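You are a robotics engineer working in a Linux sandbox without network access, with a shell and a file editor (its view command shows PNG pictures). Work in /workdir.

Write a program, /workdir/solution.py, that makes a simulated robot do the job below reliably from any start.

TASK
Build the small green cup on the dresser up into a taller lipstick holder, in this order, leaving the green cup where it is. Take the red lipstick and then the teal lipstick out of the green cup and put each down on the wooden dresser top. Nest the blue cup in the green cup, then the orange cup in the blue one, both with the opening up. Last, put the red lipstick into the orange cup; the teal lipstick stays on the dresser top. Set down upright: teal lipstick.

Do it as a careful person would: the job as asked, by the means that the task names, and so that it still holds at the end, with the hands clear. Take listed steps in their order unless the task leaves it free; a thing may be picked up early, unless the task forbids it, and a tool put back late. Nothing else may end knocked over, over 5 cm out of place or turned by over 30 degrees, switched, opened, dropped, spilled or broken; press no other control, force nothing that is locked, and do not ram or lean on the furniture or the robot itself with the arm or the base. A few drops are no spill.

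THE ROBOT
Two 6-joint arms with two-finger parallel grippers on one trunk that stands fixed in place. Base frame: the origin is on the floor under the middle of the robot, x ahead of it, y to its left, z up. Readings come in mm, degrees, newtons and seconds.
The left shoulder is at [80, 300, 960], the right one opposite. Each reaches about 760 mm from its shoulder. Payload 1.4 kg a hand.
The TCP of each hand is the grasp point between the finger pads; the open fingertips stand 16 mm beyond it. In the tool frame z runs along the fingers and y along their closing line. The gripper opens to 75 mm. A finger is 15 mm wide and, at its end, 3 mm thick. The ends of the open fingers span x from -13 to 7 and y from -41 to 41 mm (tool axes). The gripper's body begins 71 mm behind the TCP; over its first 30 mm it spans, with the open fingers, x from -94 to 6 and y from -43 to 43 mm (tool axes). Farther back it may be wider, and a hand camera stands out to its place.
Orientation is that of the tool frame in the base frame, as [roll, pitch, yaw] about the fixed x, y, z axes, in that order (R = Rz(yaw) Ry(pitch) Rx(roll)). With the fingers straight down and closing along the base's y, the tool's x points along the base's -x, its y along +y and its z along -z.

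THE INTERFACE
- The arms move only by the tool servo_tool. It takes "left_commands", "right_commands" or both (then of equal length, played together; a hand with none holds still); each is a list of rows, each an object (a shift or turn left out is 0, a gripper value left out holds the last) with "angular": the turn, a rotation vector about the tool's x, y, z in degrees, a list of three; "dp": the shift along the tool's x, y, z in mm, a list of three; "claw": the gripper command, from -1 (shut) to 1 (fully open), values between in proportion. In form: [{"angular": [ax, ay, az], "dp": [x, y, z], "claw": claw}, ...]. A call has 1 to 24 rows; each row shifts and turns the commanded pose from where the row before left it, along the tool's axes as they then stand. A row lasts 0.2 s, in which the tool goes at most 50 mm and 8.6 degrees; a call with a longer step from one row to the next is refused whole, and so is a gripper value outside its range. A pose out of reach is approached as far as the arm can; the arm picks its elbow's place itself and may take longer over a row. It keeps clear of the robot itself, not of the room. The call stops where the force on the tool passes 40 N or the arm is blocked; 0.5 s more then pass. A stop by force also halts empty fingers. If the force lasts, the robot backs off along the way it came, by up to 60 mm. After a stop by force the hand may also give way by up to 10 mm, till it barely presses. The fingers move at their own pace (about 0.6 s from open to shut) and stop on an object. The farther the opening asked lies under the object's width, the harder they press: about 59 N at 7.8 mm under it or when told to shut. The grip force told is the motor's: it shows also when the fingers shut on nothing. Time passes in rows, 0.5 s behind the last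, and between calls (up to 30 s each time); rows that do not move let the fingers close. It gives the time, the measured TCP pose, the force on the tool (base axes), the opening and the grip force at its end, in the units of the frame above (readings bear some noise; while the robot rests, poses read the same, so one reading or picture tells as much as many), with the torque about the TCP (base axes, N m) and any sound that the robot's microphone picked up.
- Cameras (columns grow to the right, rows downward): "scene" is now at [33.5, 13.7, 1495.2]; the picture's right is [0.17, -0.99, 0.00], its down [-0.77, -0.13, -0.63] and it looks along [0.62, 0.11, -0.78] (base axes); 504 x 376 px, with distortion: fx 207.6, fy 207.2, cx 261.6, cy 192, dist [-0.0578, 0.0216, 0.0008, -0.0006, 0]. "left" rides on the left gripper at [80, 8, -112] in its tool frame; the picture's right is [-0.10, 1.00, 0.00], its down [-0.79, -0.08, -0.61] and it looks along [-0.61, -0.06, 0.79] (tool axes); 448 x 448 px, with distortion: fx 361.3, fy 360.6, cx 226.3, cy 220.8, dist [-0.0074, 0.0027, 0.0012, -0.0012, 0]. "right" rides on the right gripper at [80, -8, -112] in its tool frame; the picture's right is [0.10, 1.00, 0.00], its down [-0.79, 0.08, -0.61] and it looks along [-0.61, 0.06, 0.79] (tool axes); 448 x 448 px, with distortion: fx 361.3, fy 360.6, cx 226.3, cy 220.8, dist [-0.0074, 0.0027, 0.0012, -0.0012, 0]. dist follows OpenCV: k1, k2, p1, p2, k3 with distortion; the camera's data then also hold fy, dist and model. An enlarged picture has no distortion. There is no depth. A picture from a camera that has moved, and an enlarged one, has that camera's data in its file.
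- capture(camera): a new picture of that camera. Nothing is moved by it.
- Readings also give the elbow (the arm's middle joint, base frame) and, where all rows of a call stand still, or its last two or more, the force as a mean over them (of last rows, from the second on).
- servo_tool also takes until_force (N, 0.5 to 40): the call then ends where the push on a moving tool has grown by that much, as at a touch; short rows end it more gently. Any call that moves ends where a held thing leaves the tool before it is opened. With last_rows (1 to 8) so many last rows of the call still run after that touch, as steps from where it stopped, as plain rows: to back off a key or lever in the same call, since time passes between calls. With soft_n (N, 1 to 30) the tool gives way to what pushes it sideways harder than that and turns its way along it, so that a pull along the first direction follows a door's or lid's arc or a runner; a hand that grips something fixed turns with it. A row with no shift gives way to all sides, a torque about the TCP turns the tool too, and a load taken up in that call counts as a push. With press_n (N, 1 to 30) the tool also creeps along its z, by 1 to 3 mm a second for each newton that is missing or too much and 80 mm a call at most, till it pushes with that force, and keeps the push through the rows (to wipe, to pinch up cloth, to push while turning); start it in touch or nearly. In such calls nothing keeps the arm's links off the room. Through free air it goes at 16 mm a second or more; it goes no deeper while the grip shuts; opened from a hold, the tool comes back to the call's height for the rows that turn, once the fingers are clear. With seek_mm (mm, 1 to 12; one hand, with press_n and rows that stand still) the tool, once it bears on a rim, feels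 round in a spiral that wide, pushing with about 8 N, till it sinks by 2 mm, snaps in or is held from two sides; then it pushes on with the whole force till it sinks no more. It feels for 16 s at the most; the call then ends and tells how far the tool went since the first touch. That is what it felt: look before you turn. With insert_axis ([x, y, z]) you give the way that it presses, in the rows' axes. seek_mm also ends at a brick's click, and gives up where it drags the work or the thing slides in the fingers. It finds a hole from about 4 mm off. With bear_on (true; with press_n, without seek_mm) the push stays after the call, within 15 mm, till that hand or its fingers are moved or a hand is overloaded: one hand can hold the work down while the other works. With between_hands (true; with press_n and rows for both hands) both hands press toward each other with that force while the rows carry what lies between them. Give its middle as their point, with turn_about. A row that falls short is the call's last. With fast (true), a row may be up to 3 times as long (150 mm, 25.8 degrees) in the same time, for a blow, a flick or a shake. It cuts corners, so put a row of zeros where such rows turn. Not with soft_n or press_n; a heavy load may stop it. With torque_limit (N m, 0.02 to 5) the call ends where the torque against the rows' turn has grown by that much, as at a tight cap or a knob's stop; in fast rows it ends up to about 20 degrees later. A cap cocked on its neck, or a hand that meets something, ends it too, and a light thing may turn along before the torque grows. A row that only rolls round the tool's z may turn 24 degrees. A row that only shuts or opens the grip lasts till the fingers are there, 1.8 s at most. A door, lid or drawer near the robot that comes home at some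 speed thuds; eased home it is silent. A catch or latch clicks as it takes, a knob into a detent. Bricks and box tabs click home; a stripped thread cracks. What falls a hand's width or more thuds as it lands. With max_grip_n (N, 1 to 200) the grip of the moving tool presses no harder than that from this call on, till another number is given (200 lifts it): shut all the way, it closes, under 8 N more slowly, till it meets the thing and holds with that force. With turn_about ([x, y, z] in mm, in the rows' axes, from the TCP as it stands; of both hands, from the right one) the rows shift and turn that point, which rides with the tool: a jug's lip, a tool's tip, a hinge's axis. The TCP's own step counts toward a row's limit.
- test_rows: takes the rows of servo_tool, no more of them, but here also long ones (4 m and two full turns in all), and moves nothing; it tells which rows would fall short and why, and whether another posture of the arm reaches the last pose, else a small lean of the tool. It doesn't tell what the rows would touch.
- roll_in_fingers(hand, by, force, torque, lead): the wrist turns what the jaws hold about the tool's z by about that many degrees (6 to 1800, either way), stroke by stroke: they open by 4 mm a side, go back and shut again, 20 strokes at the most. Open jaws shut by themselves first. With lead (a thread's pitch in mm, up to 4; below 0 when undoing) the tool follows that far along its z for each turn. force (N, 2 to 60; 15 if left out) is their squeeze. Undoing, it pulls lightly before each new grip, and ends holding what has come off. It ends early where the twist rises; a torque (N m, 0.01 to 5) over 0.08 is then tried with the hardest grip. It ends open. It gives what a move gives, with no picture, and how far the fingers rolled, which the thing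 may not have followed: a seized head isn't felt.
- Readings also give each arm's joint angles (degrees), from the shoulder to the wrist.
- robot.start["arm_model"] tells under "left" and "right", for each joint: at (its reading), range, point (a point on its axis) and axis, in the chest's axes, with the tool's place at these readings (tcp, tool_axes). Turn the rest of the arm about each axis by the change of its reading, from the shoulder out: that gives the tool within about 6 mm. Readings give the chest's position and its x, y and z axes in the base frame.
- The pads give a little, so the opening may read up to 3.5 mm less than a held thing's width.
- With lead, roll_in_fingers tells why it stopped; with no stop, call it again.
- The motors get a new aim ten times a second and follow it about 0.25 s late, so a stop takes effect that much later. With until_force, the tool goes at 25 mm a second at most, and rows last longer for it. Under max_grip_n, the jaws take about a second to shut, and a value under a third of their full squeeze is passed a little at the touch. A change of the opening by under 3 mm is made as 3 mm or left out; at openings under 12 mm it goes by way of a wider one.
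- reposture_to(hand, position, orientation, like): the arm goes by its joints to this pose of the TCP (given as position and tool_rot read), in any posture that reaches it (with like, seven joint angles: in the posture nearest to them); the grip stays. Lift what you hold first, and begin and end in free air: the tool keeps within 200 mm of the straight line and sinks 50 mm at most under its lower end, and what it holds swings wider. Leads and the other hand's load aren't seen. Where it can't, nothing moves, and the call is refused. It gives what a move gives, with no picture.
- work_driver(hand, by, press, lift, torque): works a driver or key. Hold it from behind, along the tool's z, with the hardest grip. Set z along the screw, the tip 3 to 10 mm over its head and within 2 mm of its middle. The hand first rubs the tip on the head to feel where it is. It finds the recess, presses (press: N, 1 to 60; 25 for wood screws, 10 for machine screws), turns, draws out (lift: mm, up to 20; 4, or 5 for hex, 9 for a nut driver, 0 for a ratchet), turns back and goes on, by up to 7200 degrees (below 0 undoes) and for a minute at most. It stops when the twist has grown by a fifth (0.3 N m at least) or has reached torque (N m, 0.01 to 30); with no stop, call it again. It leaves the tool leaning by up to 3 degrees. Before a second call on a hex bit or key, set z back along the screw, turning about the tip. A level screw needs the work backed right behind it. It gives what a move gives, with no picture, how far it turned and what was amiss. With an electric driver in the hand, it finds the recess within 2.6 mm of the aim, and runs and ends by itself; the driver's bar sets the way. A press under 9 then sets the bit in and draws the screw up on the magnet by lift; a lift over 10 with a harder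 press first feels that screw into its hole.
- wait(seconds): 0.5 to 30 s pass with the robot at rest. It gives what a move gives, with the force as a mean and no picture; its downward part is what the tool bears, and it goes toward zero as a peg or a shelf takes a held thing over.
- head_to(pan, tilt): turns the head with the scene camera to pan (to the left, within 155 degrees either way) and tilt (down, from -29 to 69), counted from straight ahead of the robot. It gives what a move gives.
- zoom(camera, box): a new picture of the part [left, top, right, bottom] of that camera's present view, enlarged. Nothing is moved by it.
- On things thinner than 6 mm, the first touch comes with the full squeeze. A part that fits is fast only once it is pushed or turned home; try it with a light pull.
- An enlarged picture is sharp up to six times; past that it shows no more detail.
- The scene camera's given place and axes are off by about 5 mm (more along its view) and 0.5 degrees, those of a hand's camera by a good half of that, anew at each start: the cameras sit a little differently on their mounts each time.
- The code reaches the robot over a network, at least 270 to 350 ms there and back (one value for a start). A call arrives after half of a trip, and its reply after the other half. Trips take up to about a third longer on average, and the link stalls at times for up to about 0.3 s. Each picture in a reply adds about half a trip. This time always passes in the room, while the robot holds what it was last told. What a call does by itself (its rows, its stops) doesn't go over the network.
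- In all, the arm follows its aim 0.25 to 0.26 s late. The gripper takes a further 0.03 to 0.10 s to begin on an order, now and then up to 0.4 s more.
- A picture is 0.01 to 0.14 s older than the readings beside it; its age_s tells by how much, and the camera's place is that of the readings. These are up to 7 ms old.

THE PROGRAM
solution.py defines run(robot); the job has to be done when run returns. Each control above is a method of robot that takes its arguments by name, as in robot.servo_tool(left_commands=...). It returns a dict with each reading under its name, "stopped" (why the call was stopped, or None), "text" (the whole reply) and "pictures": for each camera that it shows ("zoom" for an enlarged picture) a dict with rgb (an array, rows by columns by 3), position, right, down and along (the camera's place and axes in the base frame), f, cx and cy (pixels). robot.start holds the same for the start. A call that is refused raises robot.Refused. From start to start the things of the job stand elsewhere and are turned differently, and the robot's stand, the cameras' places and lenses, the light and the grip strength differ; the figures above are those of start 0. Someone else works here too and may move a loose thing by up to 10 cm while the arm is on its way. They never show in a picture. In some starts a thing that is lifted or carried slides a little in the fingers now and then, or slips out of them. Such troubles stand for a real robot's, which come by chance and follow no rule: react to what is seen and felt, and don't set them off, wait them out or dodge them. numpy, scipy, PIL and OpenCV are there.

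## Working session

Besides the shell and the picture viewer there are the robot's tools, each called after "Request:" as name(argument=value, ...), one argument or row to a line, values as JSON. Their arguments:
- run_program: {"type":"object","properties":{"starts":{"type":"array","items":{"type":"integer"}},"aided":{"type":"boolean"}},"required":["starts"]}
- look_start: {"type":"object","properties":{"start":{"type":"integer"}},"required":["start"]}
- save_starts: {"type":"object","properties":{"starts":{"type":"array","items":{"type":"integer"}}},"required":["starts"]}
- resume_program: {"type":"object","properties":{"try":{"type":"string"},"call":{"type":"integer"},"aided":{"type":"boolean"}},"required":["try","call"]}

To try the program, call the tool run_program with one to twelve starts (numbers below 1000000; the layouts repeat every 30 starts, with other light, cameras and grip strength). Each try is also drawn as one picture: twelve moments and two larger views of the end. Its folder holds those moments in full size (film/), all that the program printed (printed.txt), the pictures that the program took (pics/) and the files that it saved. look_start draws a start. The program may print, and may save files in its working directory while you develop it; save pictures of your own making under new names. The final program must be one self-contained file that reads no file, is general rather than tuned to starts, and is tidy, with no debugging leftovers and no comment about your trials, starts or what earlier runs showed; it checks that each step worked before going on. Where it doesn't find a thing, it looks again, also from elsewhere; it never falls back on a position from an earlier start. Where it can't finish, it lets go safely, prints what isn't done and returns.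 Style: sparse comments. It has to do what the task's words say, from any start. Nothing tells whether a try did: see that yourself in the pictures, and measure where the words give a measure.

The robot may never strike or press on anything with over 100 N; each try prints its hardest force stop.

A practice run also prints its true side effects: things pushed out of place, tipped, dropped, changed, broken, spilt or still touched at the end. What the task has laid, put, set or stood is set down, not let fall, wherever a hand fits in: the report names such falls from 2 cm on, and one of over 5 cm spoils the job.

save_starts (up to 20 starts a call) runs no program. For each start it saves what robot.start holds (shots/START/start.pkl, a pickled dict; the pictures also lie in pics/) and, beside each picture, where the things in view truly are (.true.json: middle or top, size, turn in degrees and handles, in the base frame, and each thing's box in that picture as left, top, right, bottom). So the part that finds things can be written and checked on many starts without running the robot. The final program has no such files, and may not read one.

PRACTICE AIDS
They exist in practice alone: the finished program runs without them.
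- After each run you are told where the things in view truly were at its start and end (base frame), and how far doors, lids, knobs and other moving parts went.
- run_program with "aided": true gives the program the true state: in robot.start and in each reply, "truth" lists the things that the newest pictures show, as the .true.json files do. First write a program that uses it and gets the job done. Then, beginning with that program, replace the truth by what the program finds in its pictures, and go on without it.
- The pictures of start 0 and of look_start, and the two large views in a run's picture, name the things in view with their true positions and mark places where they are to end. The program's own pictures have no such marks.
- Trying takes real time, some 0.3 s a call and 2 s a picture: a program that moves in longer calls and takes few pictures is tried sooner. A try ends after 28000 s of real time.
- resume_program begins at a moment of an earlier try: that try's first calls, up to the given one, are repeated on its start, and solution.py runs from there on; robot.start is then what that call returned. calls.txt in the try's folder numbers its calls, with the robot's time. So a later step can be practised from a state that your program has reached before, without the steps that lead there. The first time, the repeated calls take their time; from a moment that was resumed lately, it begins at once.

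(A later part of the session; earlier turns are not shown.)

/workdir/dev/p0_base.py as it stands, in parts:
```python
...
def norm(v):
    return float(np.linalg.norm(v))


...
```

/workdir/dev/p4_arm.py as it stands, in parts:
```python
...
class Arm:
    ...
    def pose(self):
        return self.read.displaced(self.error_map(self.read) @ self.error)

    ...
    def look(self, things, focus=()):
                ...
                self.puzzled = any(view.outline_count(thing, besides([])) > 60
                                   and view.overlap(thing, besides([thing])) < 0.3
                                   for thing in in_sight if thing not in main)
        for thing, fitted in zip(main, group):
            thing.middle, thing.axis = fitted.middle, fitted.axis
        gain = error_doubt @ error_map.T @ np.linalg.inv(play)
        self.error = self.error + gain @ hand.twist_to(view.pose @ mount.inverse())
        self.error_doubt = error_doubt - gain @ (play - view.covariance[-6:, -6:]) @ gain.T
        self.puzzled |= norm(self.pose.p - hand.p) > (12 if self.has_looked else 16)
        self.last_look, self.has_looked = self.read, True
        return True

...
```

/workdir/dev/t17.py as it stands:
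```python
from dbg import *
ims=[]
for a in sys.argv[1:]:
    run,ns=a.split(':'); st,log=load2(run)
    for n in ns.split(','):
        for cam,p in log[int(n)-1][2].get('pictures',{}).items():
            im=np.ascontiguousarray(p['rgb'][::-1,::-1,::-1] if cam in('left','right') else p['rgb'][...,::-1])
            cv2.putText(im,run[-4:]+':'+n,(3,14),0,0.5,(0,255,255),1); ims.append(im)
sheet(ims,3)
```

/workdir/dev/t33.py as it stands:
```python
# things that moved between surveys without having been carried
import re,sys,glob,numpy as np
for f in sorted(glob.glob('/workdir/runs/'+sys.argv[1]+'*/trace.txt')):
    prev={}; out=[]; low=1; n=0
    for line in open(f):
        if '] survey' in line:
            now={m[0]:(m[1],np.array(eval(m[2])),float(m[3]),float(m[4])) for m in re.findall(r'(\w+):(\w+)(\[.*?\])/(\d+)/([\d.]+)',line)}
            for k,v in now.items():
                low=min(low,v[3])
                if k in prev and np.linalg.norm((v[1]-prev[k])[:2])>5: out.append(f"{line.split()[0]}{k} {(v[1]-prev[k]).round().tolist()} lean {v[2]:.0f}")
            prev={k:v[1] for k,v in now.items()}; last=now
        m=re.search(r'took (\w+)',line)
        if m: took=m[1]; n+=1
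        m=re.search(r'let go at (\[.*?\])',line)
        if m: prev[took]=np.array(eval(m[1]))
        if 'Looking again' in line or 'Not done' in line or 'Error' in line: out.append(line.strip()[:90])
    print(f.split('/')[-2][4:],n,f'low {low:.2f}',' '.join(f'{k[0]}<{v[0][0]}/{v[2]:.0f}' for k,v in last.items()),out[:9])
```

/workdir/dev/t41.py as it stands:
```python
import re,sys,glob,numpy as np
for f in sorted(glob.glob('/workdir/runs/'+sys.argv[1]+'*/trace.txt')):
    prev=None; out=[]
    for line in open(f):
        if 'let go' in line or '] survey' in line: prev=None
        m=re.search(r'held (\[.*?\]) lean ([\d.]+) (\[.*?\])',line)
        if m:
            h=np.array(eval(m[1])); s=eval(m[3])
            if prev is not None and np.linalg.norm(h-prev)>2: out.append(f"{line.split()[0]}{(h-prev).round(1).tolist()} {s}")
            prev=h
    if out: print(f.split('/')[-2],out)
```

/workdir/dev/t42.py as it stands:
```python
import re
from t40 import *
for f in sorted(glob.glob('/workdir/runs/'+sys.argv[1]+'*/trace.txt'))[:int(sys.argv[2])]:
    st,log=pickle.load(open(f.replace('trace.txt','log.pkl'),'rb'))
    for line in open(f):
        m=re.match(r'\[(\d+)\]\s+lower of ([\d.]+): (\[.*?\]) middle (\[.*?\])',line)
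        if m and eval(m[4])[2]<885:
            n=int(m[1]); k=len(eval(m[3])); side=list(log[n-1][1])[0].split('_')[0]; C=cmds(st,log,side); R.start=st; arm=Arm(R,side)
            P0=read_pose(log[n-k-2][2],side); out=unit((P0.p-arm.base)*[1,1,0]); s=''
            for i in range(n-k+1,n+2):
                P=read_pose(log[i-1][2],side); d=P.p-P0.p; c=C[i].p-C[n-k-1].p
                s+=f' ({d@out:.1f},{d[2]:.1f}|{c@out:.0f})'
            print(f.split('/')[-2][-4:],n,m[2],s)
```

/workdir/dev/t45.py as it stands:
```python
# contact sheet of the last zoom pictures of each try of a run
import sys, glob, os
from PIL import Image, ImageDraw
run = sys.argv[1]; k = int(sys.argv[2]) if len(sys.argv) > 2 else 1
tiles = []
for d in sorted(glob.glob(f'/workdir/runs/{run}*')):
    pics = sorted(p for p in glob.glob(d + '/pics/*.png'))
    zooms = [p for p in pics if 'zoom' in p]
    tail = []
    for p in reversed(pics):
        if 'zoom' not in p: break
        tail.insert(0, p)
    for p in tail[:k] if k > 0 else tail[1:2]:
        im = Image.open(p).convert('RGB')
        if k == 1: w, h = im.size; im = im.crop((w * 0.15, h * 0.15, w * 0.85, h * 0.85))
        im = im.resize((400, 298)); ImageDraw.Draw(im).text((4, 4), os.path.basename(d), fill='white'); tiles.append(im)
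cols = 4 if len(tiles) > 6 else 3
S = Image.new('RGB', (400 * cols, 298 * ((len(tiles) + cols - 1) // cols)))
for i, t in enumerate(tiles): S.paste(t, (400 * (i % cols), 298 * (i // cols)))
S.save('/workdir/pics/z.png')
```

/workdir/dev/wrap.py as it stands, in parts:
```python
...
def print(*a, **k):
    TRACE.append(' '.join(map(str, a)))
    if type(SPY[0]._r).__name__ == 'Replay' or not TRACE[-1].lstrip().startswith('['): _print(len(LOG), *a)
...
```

Request:
run_program(
  starts=[12002,12032,12062,12023,12053,12000,12024,12029],
)

```text
start 12002: the program ran to its end; ended at 291 s after 158 calls; force stops 0; side effects: none; picture: runs/023_start12002/film.png
truly, at the start (base frame, mm): dressing counter top [630.0, -50.0, 840.0], turned -90.0 degrees; dosing cup middle [574.0, 247.0, 870.0], turned -172.0 degrees; stacking cup middle [664.0, 136.0, 865.0], turned -169.0 degrees; stacking cup middle [630.0, -126.0, 865.0], turned -50.0 degrees; hairbrush middle [610.0, -298.0, 854.0], turned -10.0 degrees; face cloth middle [630.0, 421.0, 846.0], its own corners [[546.0, 477.0, 843.0], [546.0, 473.0, 849.0], [723.0, 449.0, 849.0], [723.0, 453.0, 843.0]], 53% lying open; lid middle [662.0, 147.0, 897.0], turned -169.0 degrees; lid middle [666.0, 125.0, 897.0], turned -169.0 degrees; clip-in hair piece middle [622.0, -653.0, 841.0], its own corners [[587.0, -540.0, 841.0], [580.0, -761.0, 841.0], [650.0, -766.0, 842.0], [657.0, -545.0, 841.0]], 100% lying open; dresser left top drawer middle [724.0, 517.0, 723.0], slid to 0.0 (shut 0.0, open 335.0); hair dryer middle [857.0, -188.0, 876.0], turned -90.0 degrees; dresser middle top drawer middle [724.0, -50.0, 723.0], slid to 0.0 (shut 0.0, open 335.0)
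truly, at the end (base frame, mm): dressing counter top [630.0, -50.0, 840.0], turned -90.0 degrees; lipstick middle [651.0, 289.0, 874.0], turned -156.0 degrees; dosing cup middle [662.0, 135.0, 895.0], turned 172.0 degrees; stacking cup middle [663.0, 135.0, 865.0], turned -169.0 degrees; stacking cup middle [661.0, 135.0, 925.0], turned -46.0 degrees; hairbrush middle [610.0, -298.0, 854.0], turned -10.0 degrees; face cloth middle [630.0, 421.0, 846.0], its own corners [[546.0, 477.0, 843.0], [546.0, 473.0, 849.0], [723.0, 449.0, 849.0], [723.0, 453.0, 843.0]], 53% lying open; lid middle [651.0, 289.0, 891.0], turned -156.0 degrees; lid middle [659.0, 134.0, 957.0], turned -154.0 degrees; face cloth middle [630.0, 631.0, 846.0], its own corners [[534.0, 663.0, 843.0], [535.0, 660.0, 849.0], [712.0, 683.0, 849.0], [711.0, 686.0, 843.0]], 53% lying open
truly, parts that move: dresser left top drawer slides from 0 (shut) to 335 (open) mm: 0 at the start, 0 to 0 on the way, 0 at the end; dresser middle top drawer slides from 0 (shut) to 335 (open) mm: 0 at the start, 0 to 0 on the way, 0 at the end; steriliser button slides from 0 (shut) to 3 (open) mm: -0 at the start, -0 to -0 on the way, -0 at the end; bottle steriliser lid turns from 0 (shut) to 100 (open) degrees: -0 at the start, -0 to -0 on the way, -0 at the end; bottle warmer button slides from 0 (shut) to 3 (open) mm: -0 at the start, -0 to -0 on the way, -0 at the end; hair dryer switch turns from 0 (shut) to 18 (open) degrees: -0 at the start, -0 to -0 on the way, -0 at the end; hot towel cabinet door turns from 0 (shut) to 110 (open) degrees: 0 at the start, 0 to 0 on the way, 0 at the end; dresser middle second drawer slides from 0 (shut) to 335 (open) mm: 0 at the start, 0 to 0 on the way, 0 at the end

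start 12032: the program ran to its end; ended at 276 s after 149 calls; force stops 0; side effects: none; picture: runs/023_start12032/film.png
truly, at the start (base frame, mm): dressing counter top [630.0, -50.0, 840.0], turned -90.0 degrees; dosing cup middle [574.0, 247.0, 870.0], turned -172.0 degrees; stacking cup middle [664.0, 136.0, 865.0], turned -169.0 degrees; stacking cup middle [630.0, -126.0, 865.0], turned -50.0 degrees; hairbrush middle [610.0, -298.0, 854.0], turned -10.0 degrees; face cloth middle [630.0, 421.0, 846.0], its own corners [[546.0, 477.0, 843.0], [546.0, 473.0, 849.0], [723.0, 449.0, 849.0], [723.0, 453.0, 843.0]], 53% lying open; lid middle [662.0, 147.0, 897.0], turned -169.0 degrees; lid middle [666.0, 125.0, 897.0], turned -169.0 degrees; face cloth middle [630.0, 631.0, 846.0], its own corners [[534.0, 663.0, 843.0], [535.0, 660.0, 849.0], [712.0, 683.0, 849.0], [711.0, 686.0, 843.0]], 53% lying open; clip-in hair piece middle [622.0, -653.0, 841.0], its own corners [[587.0, -540.0, 841.0], [580.0, -761.0, 841.0], [650.0, -766.0, 842.0], [657.0, -545.0, 841.0]], 100% lying open; dresser left top drawer middle [724.0, 517.0, 723.0], slid to 0.0 (shut 0.0, open 335.0); hair dryer middle [857.0, -188.0, 876.0], turned -90.0 degrees; dresser middle top drawer middle [724.0, -50.0, 723.0], slid to 0.0 (shut 0.0, open 335.0)
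truly, at the end (base frame, mm): dressing counter top [630.0, -50.0, 840.0], turned -90.0 degrees; lipstick middle [669.0, 312.0, 874.0], turned -168.0 degrees; dosing cup middle [660.0, 138.0, 894.0], turned 174.0 degrees; stacking cup middle [660.0, 138.0, 865.0], turned -173.0 degrees; stacking cup middle [660.0, 138.0, 924.0], turned -43.0 degrees; hairbrush middle [610.0, -298.0, 854.0], turned -10.0 degrees; face cloth middle [630.0, 421.0, 846.0], its own corners [[546.0, 477.0, 843.0], [546.0, 473.0, 849.0], [723.0, 449.0, 849.0], [723.0, 453.0, 843.0]], 53% lying open; lid middle [669.0, 312.0, 891.0], turned -168.0 degrees; lid middle [655.0, 141.0, 956.0], turned -161.0 degrees; steriliser button middle [745.0, 334.0, 866.0], slid to -0.0 (shut 0.0, open 3.0)
truly, parts that move: dresser left top drawer slides from 0 (shut) to 335 (open) mm: 0 at the start, 0 to 0 on the way, 0 at the end; dresser middle top drawer slides from 0 (shut) to 335 (open) mm: 0 at the start, 0 to 0 on the way, 0 at the end; bottle steriliser lid turns from 0 (shut) to 100 (open) degrees: -0 at the start, -0 to -0 on the way, -0 at the end; bottle warmer button slides from 0 (shut) to 3 (open) mm: -0 at the start, -0 to -0 on the way, -0 at the end; hair dryer switch turns from 0 (shut) to 18 (open) degrees: -0 at the start, -0 to -0 on the way, -0 at the end; steriliser button slides from 0 (shut) to 3 (open) mm: -0 at the start, -0 to -0 on the way, -0 at the end; hot towel cabinet door turns from 0 (shut) to 110 (open) degrees: 0 at the start, 0 to 0 on the way, 0 at the end; dresser middle second drawer slides from 0 (shut) to 335 (open) mm: 0 at the start, 0 to 0 on the way, 0 at the end

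start 12062: the program ran to its end; ended at 297 s after 164 calls; force stops 0; side effects: none; picture: runs/023_start12062/film.png
truly, at the start (base frame, mm): dressing counter top [630.0, -50.0, 840.0], turned -90.0 degrees; dosing cup middle [574.0, 247.0, 870.0], turned -172.0 degrees; stacking cup middle [664.0, 136.0, 865.0], turned -169.0 degrees; stacking cup middle [630.0, -126.0, 865.0], turned -50.0 degrees; hairbrush middle [610.0, -298.0, 854.0], turned -10.0 degrees; face cloth middle [630.0, 421.0, 846.0], its own corners [[546.0, 477.0, 843.0], [546.0, 473.0, 849.0], [723.0, 449.0, 849.0], [723.0, 453.0, 843.0]], 53% lying open; lid middle [662.0, 147.0, 897.0], turned -169.0 degrees; lid middle [666.0, 125.0, 897.0], turned -169.0 degrees; face cloth middle [630.0, 631.0, 846.0], its own corners [[534.0, 663.0, 843.0], [535.0, 660.0, 849.0], [712.0, 683.0, 849.0], [711.0, 686.0, 843.0]], 53% lying open; dresser left top drawer middle [724.0, 517.0, 723.0], slid to 0.0 (shut 0.0, open 335.0); hair dryer middle [857.0, -188.0, 876.0], turned -90.0 degrees; dresser middle top drawer middle [724.0, -50.0, 723.0], slid to 0.0 (shut 0.0, open 335.0)
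truly, at the end (base frame, mm): dressing counter top [630.0, -50.0, 840.0], turned -90.0 degrees; lipstick middle [645.0, 314.0, 874.0], turned -154.0 degrees; dosing cup middle [660.0, 138.0, 894.0], turned 173.0 degrees; stacking cup middle [660.0, 138.0, 865.0], turned -172.0 degrees; stacking cup middle [659.0, 139.0, 925.0], turned -45.0 degrees; hairbrush middle [610.0, -298.0, 854.0], turned -10.0 degrees; lid middle [645.0, 314.0, 891.0], turned -154.0 degrees; face cloth middle [630.0, 421.0, 846.0], its own corners [[546.0, 477.0, 843.0], [546.0, 473.0, 849.0], [723.0, 449.0, 849.0], [723.0, 453.0, 843.0]], 53% lying open; lid middle [659.0, 138.0, 957.0], turned -170.0 degrees; steriliser button middle [745.0, 334.0, 866.0], slid to -0.0 (shut 0.0, open 3.0); face cloth middle [630.0, 631.0, 846.0], its own corners [[534.0, 663.0, 843.0], [535.0, 660.0, 849.0], [712.0, 683.0, 849.0], [711.0, 686.0, 843.0]], 53% lying open
truly, parts that move: dresser left top drawer slides from 0 (shut) to 335 (open) mm: 0 at the start, 0 to 0 on the way, 0 at the end; dresser middle top drawer slides from 0 (shut) to 335 (open) mm: 0 at the start, 0 to 0 on the way, 0 at the end; bottle steriliser lid turns from 0 (shut) to 100 (open) degrees: -0 at the start, -0 to -0 on the way, -0 at the end; bottle warmer button slides from 0 (shut) to 3 (open) mm: -0 at the start, -0 to -0 on the way, -0 at the end; hair dryer switch turns from 0 (shut) to 18 (open) degrees: -0 at the start, -0 to -0 on the way, -0 at the end; hot towel cabinet door turns from 0 (shut) to 110 (open) degrees: 0 at the start, 0 to 0 on the way, 0 at the end; steriliser button slides from 0 (shut) to 3 (open) mm: -0 at the start, -0 to -0 on the way, -0 at the end; dresser middle second drawer slides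 from 0 (shut) to 335 (open) mm: 0 at the start, 0 to 0 on the way, 0 at the end

start 12023: the program ran to its end; ended at 319 s after 170 calls; force stops 0; side effects: none; picture: runs/023_start12023/film.png
truly, at the start (base frame, mm): dressing counter top [630.0, -100.0, 840.0], turned -90.0 degrees; dosing cup middle [579.0, 251.0, 870.0], turned 23.0 degrees; stacking cup middle [683.0, 59.0, 865.0], turned -13.0 degrees; stacking cup middle [583.0, -78.0, 865.0], turned 72.0 degrees; hairbrush middle [610.0, -348.0, 854.0], turned -10.0 degrees; face cloth middle [630.0, 371.0, 846.0], its own corners [[546.0, 427.0, 843.0], [546.0, 423.0, 849.0], [723.0, 399.0, 849.0], [723.0, 403.0, 843.0]], 53% lying open; face cloth middle [630.0, 581.0, 846.0], its own corners [[534.0, 613.0, 843.0], [535.0, 610.0, 849.0], [712.0, 633.0, 849.0], [711.0, 636.0, 843.0]], 53% lying open; lid middle [686.0, 70.0, 897.0], turned -13.0 degrees; lid middle [680.0, 48.0, 897.0], turned -13.0 degrees; dresser left top drawer middle [724.0, 467.0, 723.0], slid to 0.0 (shut 0.0, open 335.0); dresser middle top drawer middle [724.0, -100.0, 723.0], slid to 0.0 (shut 0.0, open 335.0); hair dryer middle [857.0, -238.0, 876.0], turned -90.0 degrees; bottle steriliser middle [847.0, 291.0, 945.0], turned -102.0 degrees
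truly, at the end (base frame, mm): dressing counter top [630.0, -100.0, 840.0], turned -90.0 degrees; lipstick middle [721.0, 205.0, 874.0], turned 24.0 degrees; dosing cup middle [682.0, 56.0, 894.0], turned 10.0 degrees; stacking cup middle [682.0, 56.0, 865.0], turned -13.0 degrees; stacking cup middle [681.0, 56.0, 925.0], turned 84.0 degrees; hairbrush middle [610.0, -348.0, 854.0], turned -10.0 degrees; face cloth middle [630.0, 371.0, 846.0], its own corners [[546.0, 427.0, 843.0], [546.0, 423.0, 849.0], [723.0, 399.0, 849.0], [723.0, 403.0, 843.0]], 53% lying open; face cloth middle [630.0, 581.0, 846.0], its own corners [[534.0, 613.0, 843.0], [535.0, 610.0, 849.0], [712.0, 633.0, 849.0], [711.0, 636.0, 843.0]], 53% lying open; lid middle [721.0, 205.0, 891.0], turned 24.0 degrees
truly, parts that move: dresser left top drawer slides from 0 (shut) to 335 (open) mm: 0 at the start, 0 to 0 on the way, 0 at the end; dresser middle top drawer slides from 0 (shut) to 335 (open) mm: 0 at the start, 0 to 0 on the way, 0 at the end; bottle steriliser lid turns from 0 (shut) to 100 (open) degrees: -0 at the start, -0 to -0 on the way, -0 at the end; bottle warmer button slides from 0 (shut) to 3 (open) mm: -0 at the start, -0 to -0 on the way, -0 at the end; hair dryer switch turns from 0 (shut) to 18 (open) degrees: -0 at the start, -0 to -0 on the way, -0 at the end; steriliser button slides from 0 (shut) to 3 (open) mm: -0 at the start, -0 to -0 on the way, -0 at the end; hot towel cabinet door turns from 0 (shut) to 110 (open) degrees: 0 at the start, 0 to 0 on the way, 0 at the end; dresser middle second drawer slides from 0 (shut) to 335 (open) mm: 0 at the start, 0 to 0 on the way, 0 at the end
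43 Looking again: something may have been moved.

start 12053: the program ran to its end; ended at 321 s after 172 calls; force stops 0; side effects: none; picture: runs/023_start12053/film.png
truly, at the start (base frame, mm): dressing counter top [630.0, -100.0, 840.0], turned -90.0 degrees; dosing cup middle [579.0, 251.0, 870.0], turned 23.0 degrees; stacking cup middle [683.0, 59.0, 865.0], turned -13.0 degrees; stacking cup middle [583.0, -78.0, 865.0], turned 72.0 degrees; hairbrush middle [610.0, -348.0, 854.0], turned -10.0 degrees; face cloth middle [630.0, 371.0, 846.0], its own corners [[546.0, 427.0, 843.0], [546.0, 423.0, 849.0], [723.0, 399.0, 849.0], [723.0, 403.0, 843.0]], 53% lying open; face cloth middle [630.0, 581.0, 846.0], its own corners [[534.0, 613.0, 843.0], [535.0, 610.0, 849.0], [712.0, 633.0, 849.0], [711.0, 636.0, 843.0]], 53% lying open; lid middle [686.0, 70.0, 897.0], turned -13.0 degrees; lid middle [680.0, 48.0, 897.0], turned -13.0 degrees; dresser left top drawer middle [724.0, 467.0, 723.0], slid to 0.0 (shut 0.0, open 335.0); dresser middle top drawer middle [724.0, -100.0, 723.0], slid to 0.0 (shut 0.0, open 335.0); hair dryer middle [857.0, -238.0, 876.0], turned -90.0 degrees; bottle steriliser middle [847.0, 291.0, 945.0], turned -102.0 degrees
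truly, at the end (base frame, mm): dressing counter top [630.0, -100.0, 840.0], turned -90.0 degrees; lipstick middle [723.0, 206.0, 874.0], turned 24.0 degrees; dosing cup middle [680.0, 58.0, 895.0], turned 8.0 degrees; stacking cup middle [681.0, 58.0, 865.0], turned -13.0 degrees; stacking cup middle [679.0, 58.0, 925.0], turned 82.0 degrees; hairbrush middle [610.0, -348.0, 854.0], turned -10.0 degrees; face cloth middle [630.0, 371.0, 846.0], its own corners [[546.0, 427.0, 843.0], [546.0, 423.0, 849.0], [723.0, 399.0, 849.0], [723.0, 403.0, 843.0]], 53% lying open; face cloth middle [630.0, 581.0, 846.0], its own corners [[534.0, 613.0, 843.0], [535.0, 610.0, 849.0], [712.0, 633.0, 849.0], [711.0, 636.0, 843.0]], 53% lying open; lid middle [723.0, 206.0, 891.0], turned 24.0 degrees
truly, parts that move: dresser left top drawer slides from 0 (shut) to 335 (open) mm: 0 at the start, 0 to 0 on the way, 0 at the end; dresser middle top drawer slides from 0 (shut) to 335 (open) mm: 0 at the start, 0 to 0 on the way, 0 at the end; bottle steriliser lid turns from 0 (shut) to 100 (open) degrees: -0 at the start, -0 to -0 on the way, -0 at the end; hair dryer switch turns from 0 (shut) to 18 (open) degrees: -0 at the start, -0 to -0 on the way, -0 at the end; bottle warmer button slides from 0 (shut) to 3 (open) mm: -0 at the start, -0 to -0 on the way, -0 at the end; hot towel cabinet switch turns from 0 (shut) to 18 (open) degrees: -0 at the start, -0 to -0 on the way, -0 at the end; steriliser button slides from 0 (shut) to 3 (open) mm: -0 at the start, -0 to -0 on the way, -0 at the end; dresser middle second drawer slides from 0 (shut) to 335 (open) mm: 0 at the start, 0 to 0 on the way, 0 at the end
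39 Looking again: something may have been moved.

start 12000: the program ran to its end; ended at 272 s after 151 calls; force stops 0; side effects: none; picture: runs/023_start12000/film.png
truly, at the start (base frame, mm): dressing counter top [630.0, -50.0, 840.0], turned -90.0 degrees; dosing cup middle [667.0, 269.0, 870.0], turned -137.0 degrees; stacking cup middle [649.0, 127.0, 865.0], turned -119.0 degrees; stacking cup middle [586.0, -38.0, 865.0], turned -26.0 degrees; hairbrush middle [610.0, -298.0, 854.0], turned -10.0 degrees; face cloth middle [630.0, 421.0, 846.0], its own corners [[546.0, 477.0, 843.0], [546.0, 473.0, 849.0], [723.0, 449.0, 849.0], [723.0, 453.0, 843.0]], 53% lying open; lid middle [639.0, 133.0, 897.0], turned -119.0 degrees; lid middle [659.0, 121.0, 897.0], turned -119.0 degrees; clip-in hair piece middle [622.0, -653.0, 841.0], its own corners [[587.0, -540.0, 841.0], [580.0, -761.0, 841.0], [650.0, -766.0, 842.0], [657.0, -545.0, 841.0]], 100% lying open; dresser left top drawer middle [724.0, 517.0, 723.0], slid to 0.0 (shut 0.0, open 335.0); hair dryer middle [857.0, -188.0, 876.0], turned -90.0 degrees; dresser middle top drawer middle [724.0, -50.0, 723.0], slid to 0.0 (shut 0.0, open 335.0); bottle steriliser middle [847.0, 341.0, 945.0], turned -102.0 degrees
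truly, at the end (base frame, mm): lipstick middle [645.0, 129.0, 940.0], turned -119.0 degrees; dressing counter top [630.0, -50.0, 840.0], turned -90.0 degrees; lipstick middle [745.0, 240.0, 874.0], turned -97.0 degrees; dosing cup middle [645.0, 127.0, 894.0], turned -153.0 degrees; stacking cup middle [646.0, 127.0, 865.0], turned -120.0 degrees; stacking cup middle [645.0, 128.0, 925.0], turned -11.0 degrees; hairbrush middle [610.0, -298.0, 854.0], turned -10.0 degrees; face cloth middle [630.0, 421.0, 846.0], its own corners [[546.0, 477.0, 843.0], [546.0, 473.0, 849.0], [723.0, 449.0, 849.0], [723.0, 453.0, 843.0]], 53% lying open; lid middle [645.0, 129.0, 957.0], turned -119.0 degrees
truly, parts that move: dresser left top drawer slides from 0 (shut) to 335 (open) mm: 0 at the start, 0 to 0 on the way, 0 at the end; dresser middle top drawer slides from 0 (shut) to 335 (open) mm: 0 at the start, 0 to 0 on the way, 0 at the end; steriliser button slides from 0 (shut) to 3 (open) mm: -0 at the start, -0 to -0 on the way, -0 at the end; bottle steriliser lid turns from 0 (shut) to 100 (open) degrees: -0 at the start, -0 to -0 on the way, -0 at the end; hot towel cabinet switch turns from 0 (shut) to 18 (open) degrees: -0 at the start, -0 to -0 on the way, -0 at the end; bottle warmer button slides from 0 (shut) to 3 (open) mm: -0 at the start, -0 to -0 on the way, -0 at the end; hair dryer switch turns from 0 (shut) to 18 (open) degrees: -0 at the start, -0 to -0 on the way, -0 at the end; dresser middle second drawer slides from 0 (shut) to 335 (open) mm: 0 at the start, 0 to 0 on the way, 0 at the end

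start 12024: the program ran to its end; ended at 307 s after 161 calls; force stops 0; side effects: none; picture: runs/023_start12024/film.png
truly, at the start (base frame, mm): dressing counter top [630.0, -150.0, 840.0], turned -90.0 degrees; dosing cup middle [603.0, 136.0, 870.0], turned -156.0 degrees; stacking cup middle [657.0, -19.0, 865.0], turned -119.0 degrees; stacking cup middle [646.0, -122.0, 865.0], turned 67.0 degrees; hairbrush middle [610.0, -398.0, 854.0], turned -10.0 degrees; face cloth middle [630.0, 321.0, 846.0], its own corners [[546.0, 377.0, 843.0], [546.0, 373.0, 849.0], [723.0, 349.0, 849.0], [723.0, 353.0, 843.0]], 53% lying open; face cloth middle [630.0, 531.0, 846.0], its own corners [[534.0, 563.0, 843.0], [535.0, 560.0, 849.0], [712.0, 583.0, 849.0], [711.0, 586.0, 843.0]], 53% lying open; lid middle [647.0, -13.0, 897.0], turned -119.0 degrees; dresser left top drawer middle [724.0, 417.0, 723.0], slid to 0.0 (shut 0.0, open 335.0); lid middle [667.0, -25.0, 897.0], turned -119.0 degrees; dresser middle top drawer middle [724.0, -150.0, 723.0], slid to 0.0 (shut 0.0, open 335.0); hair dryer middle [857.0, -288.0, 876.0], turned -90.0 degrees; hot towel cabinet door middle [739.0, 528.0, 981.0], turned to 0.0 degrees (shut 0.0, open 110.0)
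truly, at the end (base frame, mm): dressing counter top [630.0, -150.0, 840.0], turned -90.0 degrees; lipstick middle [724.0, -138.0, 874.0], turned -125.0 degrees; dosing cup middle [651.0, -16.0, 895.0], turned -171.0 degrees; stacking cup middle [652.0, -16.0, 865.0], turned -119.0 degrees; stacking cup middle [650.0, -16.0, 924.0], turned 81.0 degrees; hairbrush middle [610.0, -398.0, 854.0], turned -10.0 degrees; face cloth middle [630.0, 321.0, 846.0], its own corners [[546.0, 377.0, 843.0], [546.0, 373.0, 849.0], [723.0, 349.0, 849.0], [723.0, 353.0, 843.0]], 53% lying open; face cloth middle [630.0, 531.0, 846.0], its own corners [[534.0, 563.0, 843.0], [535.0, 560.0, 849.0], [712.0, 583.0, 849.0], [711.0, 586.0, 843.0]], 53% lying open
truly, parts that move: dresser left top drawer slides from 0 (shut) to 335 (open) mm: 0 at the start, 0 to 0 on the way, 0 at the end; dresser middle top drawer slides from 0 (shut) to 335 (open) mm: 0 at the start, 0 to 0 on the way, 0 at the end; hot towel cabinet door turns from 0 (shut) to 110 (open) degrees: 0 at the start, 0 to 0 on the way, 0 at the end; bottle warmer button slides from 0 (shut) to 3 (open) mm: -0 at the start, -0 to -0 on the way, -0 at the end; steriliser button slides from 0 (shut) to 3 (open) mm: -0 at the start, -0 to -0 on the way, -0 at the end; bottle steriliser lid turns from 0 (shut) to 100 (open) degrees: -0 at the start, -0 to -0 on the way, -0 at the end; hair dryer switch turns from 0 (shut) to 18 (open) degrees: -0 at the start, -0 to -0 on the way, -0 at the end; hot towel cabinet switch turns from 0 (shut) to 18 (open) degrees: -0 at the start, -0 to -0 on the way, -0 at the end
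35 Looking again: something may have been moved.

start 12029: the program ran to its end; ended at 291 s after 169 calls; force stops 0; side effects: none; picture: runs/023_start12029/film.png
truly, at the start (base frame, mm): dressing counter top [580.0, -100.0, 840.0], turned -90.0 degrees; dosing cup middle [566.0, 194.0, 870.0], turned -169.0 degrees; stacking cup middle [573.0, 45.0, 865.0], turned -33.0 degrees; stacking cup middle [620.0, -154.0, 865.0], turned 72.0 degrees; hairbrush middle [560.0, -348.0, 854.0], turned -10.0 degrees; face cloth middle [580.0, 371.0, 846.0], its own corners [[496.0, 427.0, 843.0], [496.0, 423.0, 849.0], [673.0, 399.0, 849.0], [673.0, 403.0, 843.0]], 53% lying open; lid middle [579.0, 55.0, 897.0], turned -33.0 degrees; lid middle [567.0, 35.0, 897.0], turned -33.0 degrees; face cloth middle [580.0, 581.0, 846.0], its own corners [[484.0, 613.0, 843.0], [485.0, 610.0, 849.0], [662.0, 633.0, 849.0], [661.0, 636.0, 843.0]], 53% lying open; dresser left top drawer middle [674.0, 467.0, 723.0], slid to 0.0 (shut 0.0, open 335.0); hair dryer middle [807.0, -238.0, 876.0], turned -90.0 degrees; dresser middle top drawer middle [674.0, -100.0, 723.0], slid to 0.0 (shut 0.0, open 335.0); bottle steriliser middle [797.0, 291.0, 945.0], turned -102.0 degrees; hot towel cabinet door middle [689.0, 578.0, 981.0], turned to 0.0 degrees (shut 0.0, open 110.0); bottle steriliser lid middle [798.0, 290.0, 1058.0], turned to -0.0 degrees (shut 0.0, open 100.0)
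truly, at the end (base frame, mm): lipstick middle [573.0, 47.0, 944.0], turned -41.0 degrees; dressing counter top [580.0, -100.0, 840.0], turned -90.0 degrees; lipstick middle [636.0, 149.0, 874.0], turned -25.0 degrees; dosing cup middle [572.0, 45.0, 894.0], turned 175.0 degrees; stacking cup middle [573.0, 45.0, 865.0], turned -33.0 degrees; stacking cup middle [571.0, 44.0, 929.0], turned 94.0 degrees; hairbrush middle [560.0, -348.0, 854.0], turned -10.0 degrees; face cloth middle [580.0, 371.0, 846.0], its own corners [[496.0, 427.0, 843.0], [496.0, 423.0, 849.0], [673.0, 399.0, 849.0], [673.0, 403.0, 843.0]], 53% lying open; lid middle [636.0, 149.0, 891.0], turned -25.0 degrees; face cloth middle [580.0, 581.0, 846.0], its own corners [[484.0, 613.0, 843.0], [485.0, 610.0, 849.0], [662.0, 633.0, 849.0], [661.0, 636.0, 843.0]], 53% lying open; lid middle [572.0, 47.0, 961.0], turned -41.0 degrees; hot towel cabinet switch middle [696.0, 470.0, 867.0], turned to -0.0 degrees (shut 0.0, open 18.0)
truly, parts that move: dresser left top drawer slides from 0 (shut) to 335 (open) mm: 0 at the start, 0 to 0 on the way, 0 at the end; dresser middle top drawer slides from 0 (shut) to 335 (open) mm: 0 at the start, 0 to 0 on the way, 0 at the end; hot towel cabinet door turns from 0 (shut) to 110 (open) degrees: 0 at the start, 0 to 0 on the way, 0 at the end; bottle steriliser lid turns from 0 (shut) to 100 (open) degrees: -0 at the start, -0 to -0 on the way, -0 at the end; hot towel cabinet switch turns from 0 (shut) to 18 (open) degrees: -0 at the start, -0 to -0 on the way, -0 at the end; steriliser button slides from 0 (shut) to 3 (open) mm: -0 at the start, -0 to -0 on the way, -0 at the end; bottle warmer button slides from 0 (shut) to 3 (open) mm: -0 at the start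, -0 to -0 on the way, -0 at the end; dresser middle second drawer slides from 0 (shut) to 335 (open) mm: 0 at the start, 0 to 0 on the way, 0 at the end
42 Looking again: something may have been moved.
```

```bash
cd /workdir; python3 dev/t33.py 023 | cut -c1-260; for s in 12023 12053 12024 12029; do echo == $s; grep -B4 -A3 "setback" runs/023_start$s/trace.txt | cut -c1-220; grep -A4 "setback" runs/023_start$s/trace.txt | grep survey | cut -c1-220; done; python3 dev/t45.py 023 0
```

```text
start12000 5 low 0.83 g<N/0 b<g/1 o<b/2 t<N/0 r<o/0 []
start12002 5 low 0.83 g<N/0 b<g/2 o<b/2 t<N/0 r<o/0 []
start12023 5 low 0.80 g<N/0 b<g/1 o<b/1 t<N/0 r<o/0 ['Looking again: something may have been moved.']
start12024 5 low 0.80 g<N/0 b<g/1 o<b/1 t<N/0 r<o/0 ['Looking again: something may have been moved.']
start12029 5 low 0.83 g<N/1 b<g/2 o<b/1 t<N/0 r<o/0 ['Looking again: something may have been moved.']
start12032 5 low 0.82 g<N/0 b<g/1 o<b/0 t<N/0 r<o/0 ['[36]teal [-14.0, -10.0, 0.0] lean 21']
start12053 5 low 0.86 g<N/0 b<g/2 o<b/2 t<N/0 r<o/0 ['Looking again: something may have been moved.']
start12062 5 low 0.79 g<N/0 b<g/2 o<b/2 t<N/0 r<o/0 ['[36]teal [-13.0, -8.0, 0.0] lean 21']
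== 12023
[37] let go at [710.0, 140.0, 877.5] in None
[41] survey green:None[672.8, 52.4, 865.5]/0/0.95 blue:None[568.2, 246.3, 870.2]/0/0.91 orange:None[573.3, -83.3, 865.5]/0/0.97 teal:green[671.0, 41.4, 883.5]/0/0.94 red:None[711.1, 137.2, 877.3]/0/0.85
[42]     move 1 miss [-0.3, 0.3, -1.2] 0.4
[43]   look True [591.8, 8.2, 955.7] az 23 tilt 67 err [-15.7, -8.3, 4.8] sc [0.98, 0.9] chi 6 n [128.0, 47.0] PUZZLED
  [43] take setback: something may have been moved 
Looking again: something may have been moved.
[46]     move 1 miss [-0.8, 0.5, -5.4] 0.6
[47]     move 1 miss [-5.0, 0.3, 1.2] 0.3
[51] survey green:None[672.8, 52.4, 865.4]/1/0.96 blue:None[568.2, 246.4, 870.2]/0/0.92 orange:None[573.4, -83.4, 865.5]/0/0.97 teal:green[670.8, 41.4, 883.7]/0/0.93 red:None[711.2, 137.2, 877.3]/0/0.85
== 12053
[33] let go at [725.0, 140.0, 877.5] in None
[37] survey green:None[683.3, 51.4, 865.5]/0/0.98 blue:None[580.7, 244.5, 870.3]/0/0.87 orange:None[581.7, -84.8, 865.6]/0/0.89 teal:green[681.0, 40.0, 883.5]/0/0.92 red:None[727.4, 137.5, 877.4]/0/0.86
[38]     move 1 miss [-1.5, 1.2, -0.9] 0.6
[39]   look True [603.9, 8.7, 956.3] az 23 tilt 68 err [-5.6, -10.9, 4.5] sc [0.98, 0.93] chi 6 n [113.0, 48.0] PUZZLED
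  [39] take setback: something may have been moved 
Looking again: something may have been moved.
[42]     move 1 miss [-0.2, 0.1, -4.1] 0.5
[43]     move 1 miss [-1.2, 1.9, 1.4] 0.5
[47] survey green:None[683.6, 51.5, 865.3]/0/0.98 blue:None[580.7, 244.5, 870.3]/0/0.87 orange:None[581.7, -84.8, 865.5]/0/0.90 teal:green[680.9, 40.1, 883.7]/0/0.91 red:None[727.6, 137.6, 877.4]/0/0.86
== 12024
[30] let go at [680.0, 95.0, 877.5] in None
[33] survey green:None[639.3, -24.6, 865.3]/0/0.95 blue:None[588.8, 129.2, 870.5]/0/0.93 orange:None[629.8, -129.2, 865.5]/0/0.98 teal:green[630.1, -18.0, 883.2]/0/0.95 red:None[676.7, 96.3, 877.3]/0/0.84
[34]     move 1 miss [-0.3, 0.9, -1.9] 0.4
[35]   look True [548.6, -49.2, 955.9] az 21 tilt 68 err [-18.7, -6.5, 6.9] sc [0.97, 0.93] chi 8 n [120.0, 48.0] PUZZLED
  [35] take setback: something may have been moved 
Looking again: something may have been moved.
[38]     move 1 miss [0.5, 0.4, -1.0] 0.2
[39]     move 1 miss [-1.7, -0.6, 0.9] 0.1
[42] survey green:None[639.0, -24.7, 865.3]/0/0.95 blue:None[588.8, 129.2, 870.4]/0/0.94 orange:None[629.5, -129.4, 865.4]/0/0.97 teal:green[630.4, -18.1, 883.0]/0/0.93 red:None[676.4, 96.4, 877.2]/0/0.84
== 12029
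[36] let go at [680.0, -100.0, 877.5] in None
[40] survey green:None[567.5, 53.8, 865.3]/0/0.93 blue:None[561.0, 203.0, 870.7]/0/0.93 orange:None[614.0, -145.1, 865.3]/0/0.96 teal:green[561.9, 43.7, 883.1]/0/0.92 red:None[677.9, -96.4, 877.4]/0/0.85
[41]     move 1 miss [0.3, -0.7, -0.8] 0.3
[42]   look True [505.3, 72.8, 982.2] az -29 tilt 49 err [-9.7, 6.3, 10.3] sc [0.83, 0.92] chi 4 n [116.0, 62.0] PUZZLED
  [42] take setback: something may have been moved 
Looking again: something may have been moved.
[45]     move 1 miss [-1.4, 0.9, -2.5] 0.6
[46]     move 1 miss [0.9, 0.3, 1.1] 0.2
[50] survey green:None[567.6, 53.8, 865.3]/0/0.92 blue:None[560.9, 202.9, 870.9]/1/0.93 orange:None[614.0, -145.1, 865.3]/0/0.97 teal:green[561.4, 43.8, 883.7]/0/0.88 red:None[678.0, -96.4, 877.2]/0/0.86
```

View /workdir/pics/z.png

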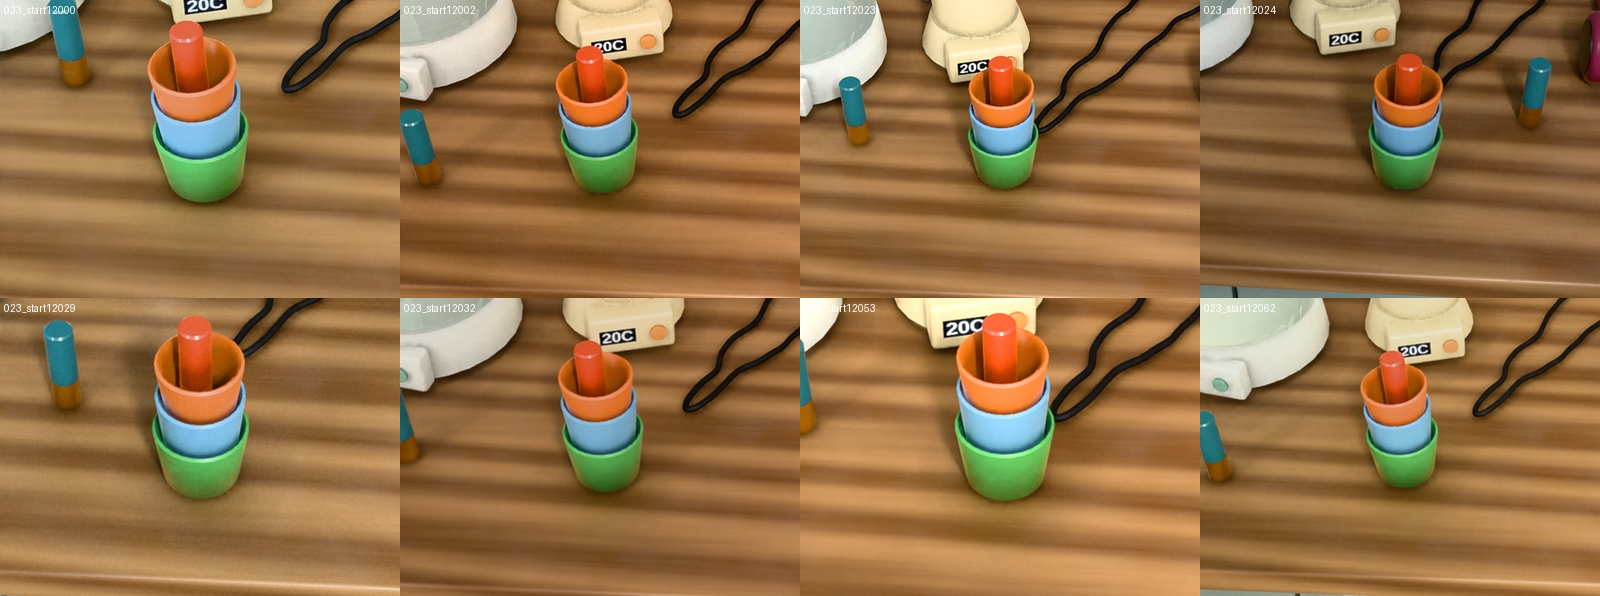

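```bash
cd /workdir/dev
python3 - <<'EOF'
def sub(path, old, new):
    s = open(path).read(); assert s.count(old) == 1, (path, old, s.count(old)); open(path, 'w').write(s.replace(old, new))
sub('p4_arm.py', "norm(self.pose.p - hand.p) > (12 if self.has_looked else 16)", "norm((self.pose.p - hand.p)[:2]) > (11 if self.has_looked else 17)")
EOF
python3 t43.py 018 019 023 | grep -v "^ "; python3 t41.py 023 | tail -8 | cut -c1-200; python3 t42.py 023 3 2>&1 | tail -8 | cut -c1-200
python3 - <<'EOF'
import ast, re, collections
src = ''.join(open(f).read() for f in sorted(__import__('glob').glob('/workdir/dev/p[0-9]_*.py')))
tree = ast.parse(src)
defs = set()
for n in ast.walk(tree):
    if isinstance(n, (ast.FunctionDef, ast.ClassDef)): defs.add(n.name)
    if isinstance(n, ast.Attribute) and isinstance(n.ctx, ast.Store): defs.add(n.attr)
    if isinstance(n, ast.Name) and isinstance(n.ctx, ast.Store): defs.add(n.id)
loads = collections.Counter()
for n in ast.walk(tree):
    if isinstance(n, ast.Attribute) and isinstance(n.ctx, ast.Load): loads[n.attr] += 1
    if isinstance(n, ast.Name) and isinstance(n.ctx, ast.Load): loads[n.id] += 1
print('never read:', sorted(d for d in defs if not loads[d] and not d.startswith('__')))
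for f in ast.walk(tree):
    if isinstance(f, ast.FunctionDef):
        used = {n.id for n in ast.walk(f) if isinstance(n, ast.Name) and isinstance(n.ctx, ast.Load)}
        un = [a.arg for a in f.args.args if a.arg not in used and a.arg != 'self'] + [n.id for n in ast.walk(f) if isinstance(n, ast.Name) and isinstance(n.ctx, ast.Store) and n.id not in used and n.id != '_']
        if un: print(f.name, un)
print([(i + 1, len(l)) for i, l in enumerate(src.splitlines()) if len(l) > 120])
EOF
```

```text
first 43 jump pct [ 8.3 13.7 20.  20.9] chi [1.   4.   6.58 7.  ] score [0.81 0.82 0.87 0.95] abs [ 8.3 13.7 20.9]
later 96 jump pct [2.4 4.1 6.6 8.9] chi [0.   1.   1.05 2.  ] score [0.7 0.7 0.8 0.9] abs [ 9.7 14.3 21.4]
other 788 jump pct [0.8 2.5 5.3 7.8] chi [0. 1. 2. 4.] score [0.53 0.62 0.78 0.91] abs [ 8.8 15.1 22. ]
023_start12023 ['[105][1.3, -0.1, -1.6] [0.6, 0.74, 1.0, 2.12]']
023_start12032 ['[134][14.6, 0.6, 7.4] [0.53, 0.96, 2.37, 16.38]']
2000 28 2.9  (1.3,-0.3|-0) (2.8,-1.7|-2) (3.0,-1.9|-5) (1.9,-2.0|-8) (1.4,-2.5|-0) (1.3,-2.4|-0)
2000 58 9.1  (-0.9,-4.7|0) (-0.1,-7.8|-0) (-0.3,-9.7|-1) (0.7,-9.8|-1) (1.9,-9.2|-2) (1.1,-9.1|-0) (0.7,-9.6|-0)
2002 33 6.8  (-0.2,-3.4|0) (-1.3,-6.9|-1) (0.4,-7.5|-0) (2.9,-7.5|-1) (0.6,-7.3|0) (0.5,-7.2|0)
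2002 65 9.8  (0.4,-0.8|-0) (-1.7,-6.2|-1) (-1.3,-7.1|-1) (-1.0,-9.7|-1) (0.2,-10.3|-1) (1.7,-10.5|-2) (1.4,-10.3|-1) (-0.6,-11.0|-1)
2023 34 8.9  (-0.4,-1.6|0) (-0.3,-3.8|-0) (-0.8,-5.9|-0) (0.3,-9.0|-0) (0.8,-9.9|-1) (2.8,-9.6|-2) (1.6,-9.4|-0) (0.6,-10.5|-0)
2023 71 8.6  (-0.3,-3.7|0) (-1.4,-7.3|-0) (-0.6,-9.6|0) (1.0,-9.9|1) (2.1,-10.0|-1) (1.3,-9.2|-0) (0.8,-9.1|-0)
never read: ['_', 'run']
seat ['r']
lookout ['cup']
[(403, 123), (725, 121), (834, 121), (913, 131), (1000, 126), (1117, 121), (1166, 122), (1173, 122), (1182, 126), (1412, 124)]
```

```bash
cd /workdir; grep -n "" runs/023_start12032/trace.txt | sed -n '/^[0-9]*:\[12[0-9]\] survey/,$p' | cut -c1-200 | head -30; cd dev; python3 t17.py 023_start12032:131,134,137
```

```text
88:[122] survey green:None[659.4, 147.1, 865.4]/0/0.96 blue:green[656.1, 146.3, 896.6]/0/0.95 orange:blue[656.0, 146.5, 927.0]/1/0.95 teal:None[669.2, 323.0, 877.3]/0/0.84 red:None[667.2, 257.8, 877.4
89:[123]     move 1 miss [1.6, 0.8, 0.9] 0.2
90:[124]   look True [595.7, 259.9, 935.4] az -0 tilt 65 err [-6.4, 7.7, 5.7] sc [0.91] chi 0 n [122.0]
91:[125]     move 1 miss [-0.0, 0.5, 1.2] 0.3
92:[126]   look True [632.2, 256.3, 918.1] az -0 tilt 65 err [-6.3, 5.6, 5.3] sc [0.92] chi 1 n [122.0]
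93:[127]     move 1 miss [0.1, 0.7, 0.8] 0.1
94:[128]   look True [657.4, 258.6, 905.9] az 0 tilt 65 err [-6.2, 4.8, 5.3] sc [0.91] chi 0 n [122.0]
95:[130]     move 1 miss [-1.1, 0.5, -7.1] 1.0
96:[131]     move 1 miss [-0.1, -1.1, -2.6] 0.3
97:[132]   look True [657.2, 258.6, 932.6] az -1 tilt 64 err [-6.3, 4.5, 5.2] sc [0.74] chi 0 n [40.0] held [21.7, -0.4, 19.6] lean 0.4 [0.93, 0.96, 0.52, 0.06]
98:[132] took red left [658.3, 257.7, 905.7] az 0 tilt 65 opening 20.3
99:[133]     move 1 miss [-0.5, -0.9, -0.3] 0.3
100:[134]   look True [583.6, 201.2, 1035.8] az -15 tilt 65 err [-4.8, 5.4, 5.4] sc [0.92] chi 0 n [74.0] held [36.3, 0.2, 27.0] lean 2.2 [0.53, 0.96, 2.37, 16.38]
101:[136]     move 2 miss [-0.6, 0.1, -4.7] 0.7
102:[137]     move 1 miss [0.4, -0.4, 2.0] 0.1
103:[138]   look None [648.8, 148.7, 1042.8] az -15 tilt 62 err [-5.3, 4.0, 5.2] held [36.3, 0.2, 27.0] lean 0.1 [0.91, 0.92, 0.26, 0.05]
104:[139]     move 1 miss [0.1, 0.1, -2.8] 0.5
105:[140]   look True [647.4, 149.9, 995.0] az -14 tilt 62 err [-6.5, 5.1, 6.2] sc [0.86] chi 0 n [42.0] held [36.1, 0.2, 27.1] lean 0.5 [1.0, 0.71, 1.42, 6.15]
106:[143]     lower of 5.6: [-1.2, -2.4, -5.5] middle [655.5, 148.1, 944.9] side [1.3, -0.3] lean 0.4 Fz [2.2, 2.6, 1.4]
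107:[145]     move 1 miss [1.4, 0.5, 1.0] 0.5
108:[146]     move 1 miss [1.8, -0.1, 2.0] 0.6
109:[146] let go at [655.7, 146.6, 944.8] in orange
110:[149] survey green:None[659.3, 147.1, 865.5]/0/0.97 blue:green[657.3, 146.6, 895.1]/1/0.93 orange:blue[656.5, 146.4, 926.0]/0/0.97 teal:None[669.2, 323.0, 877.3]/0/0.84 red:orange[652.0, 149.1, 94
```

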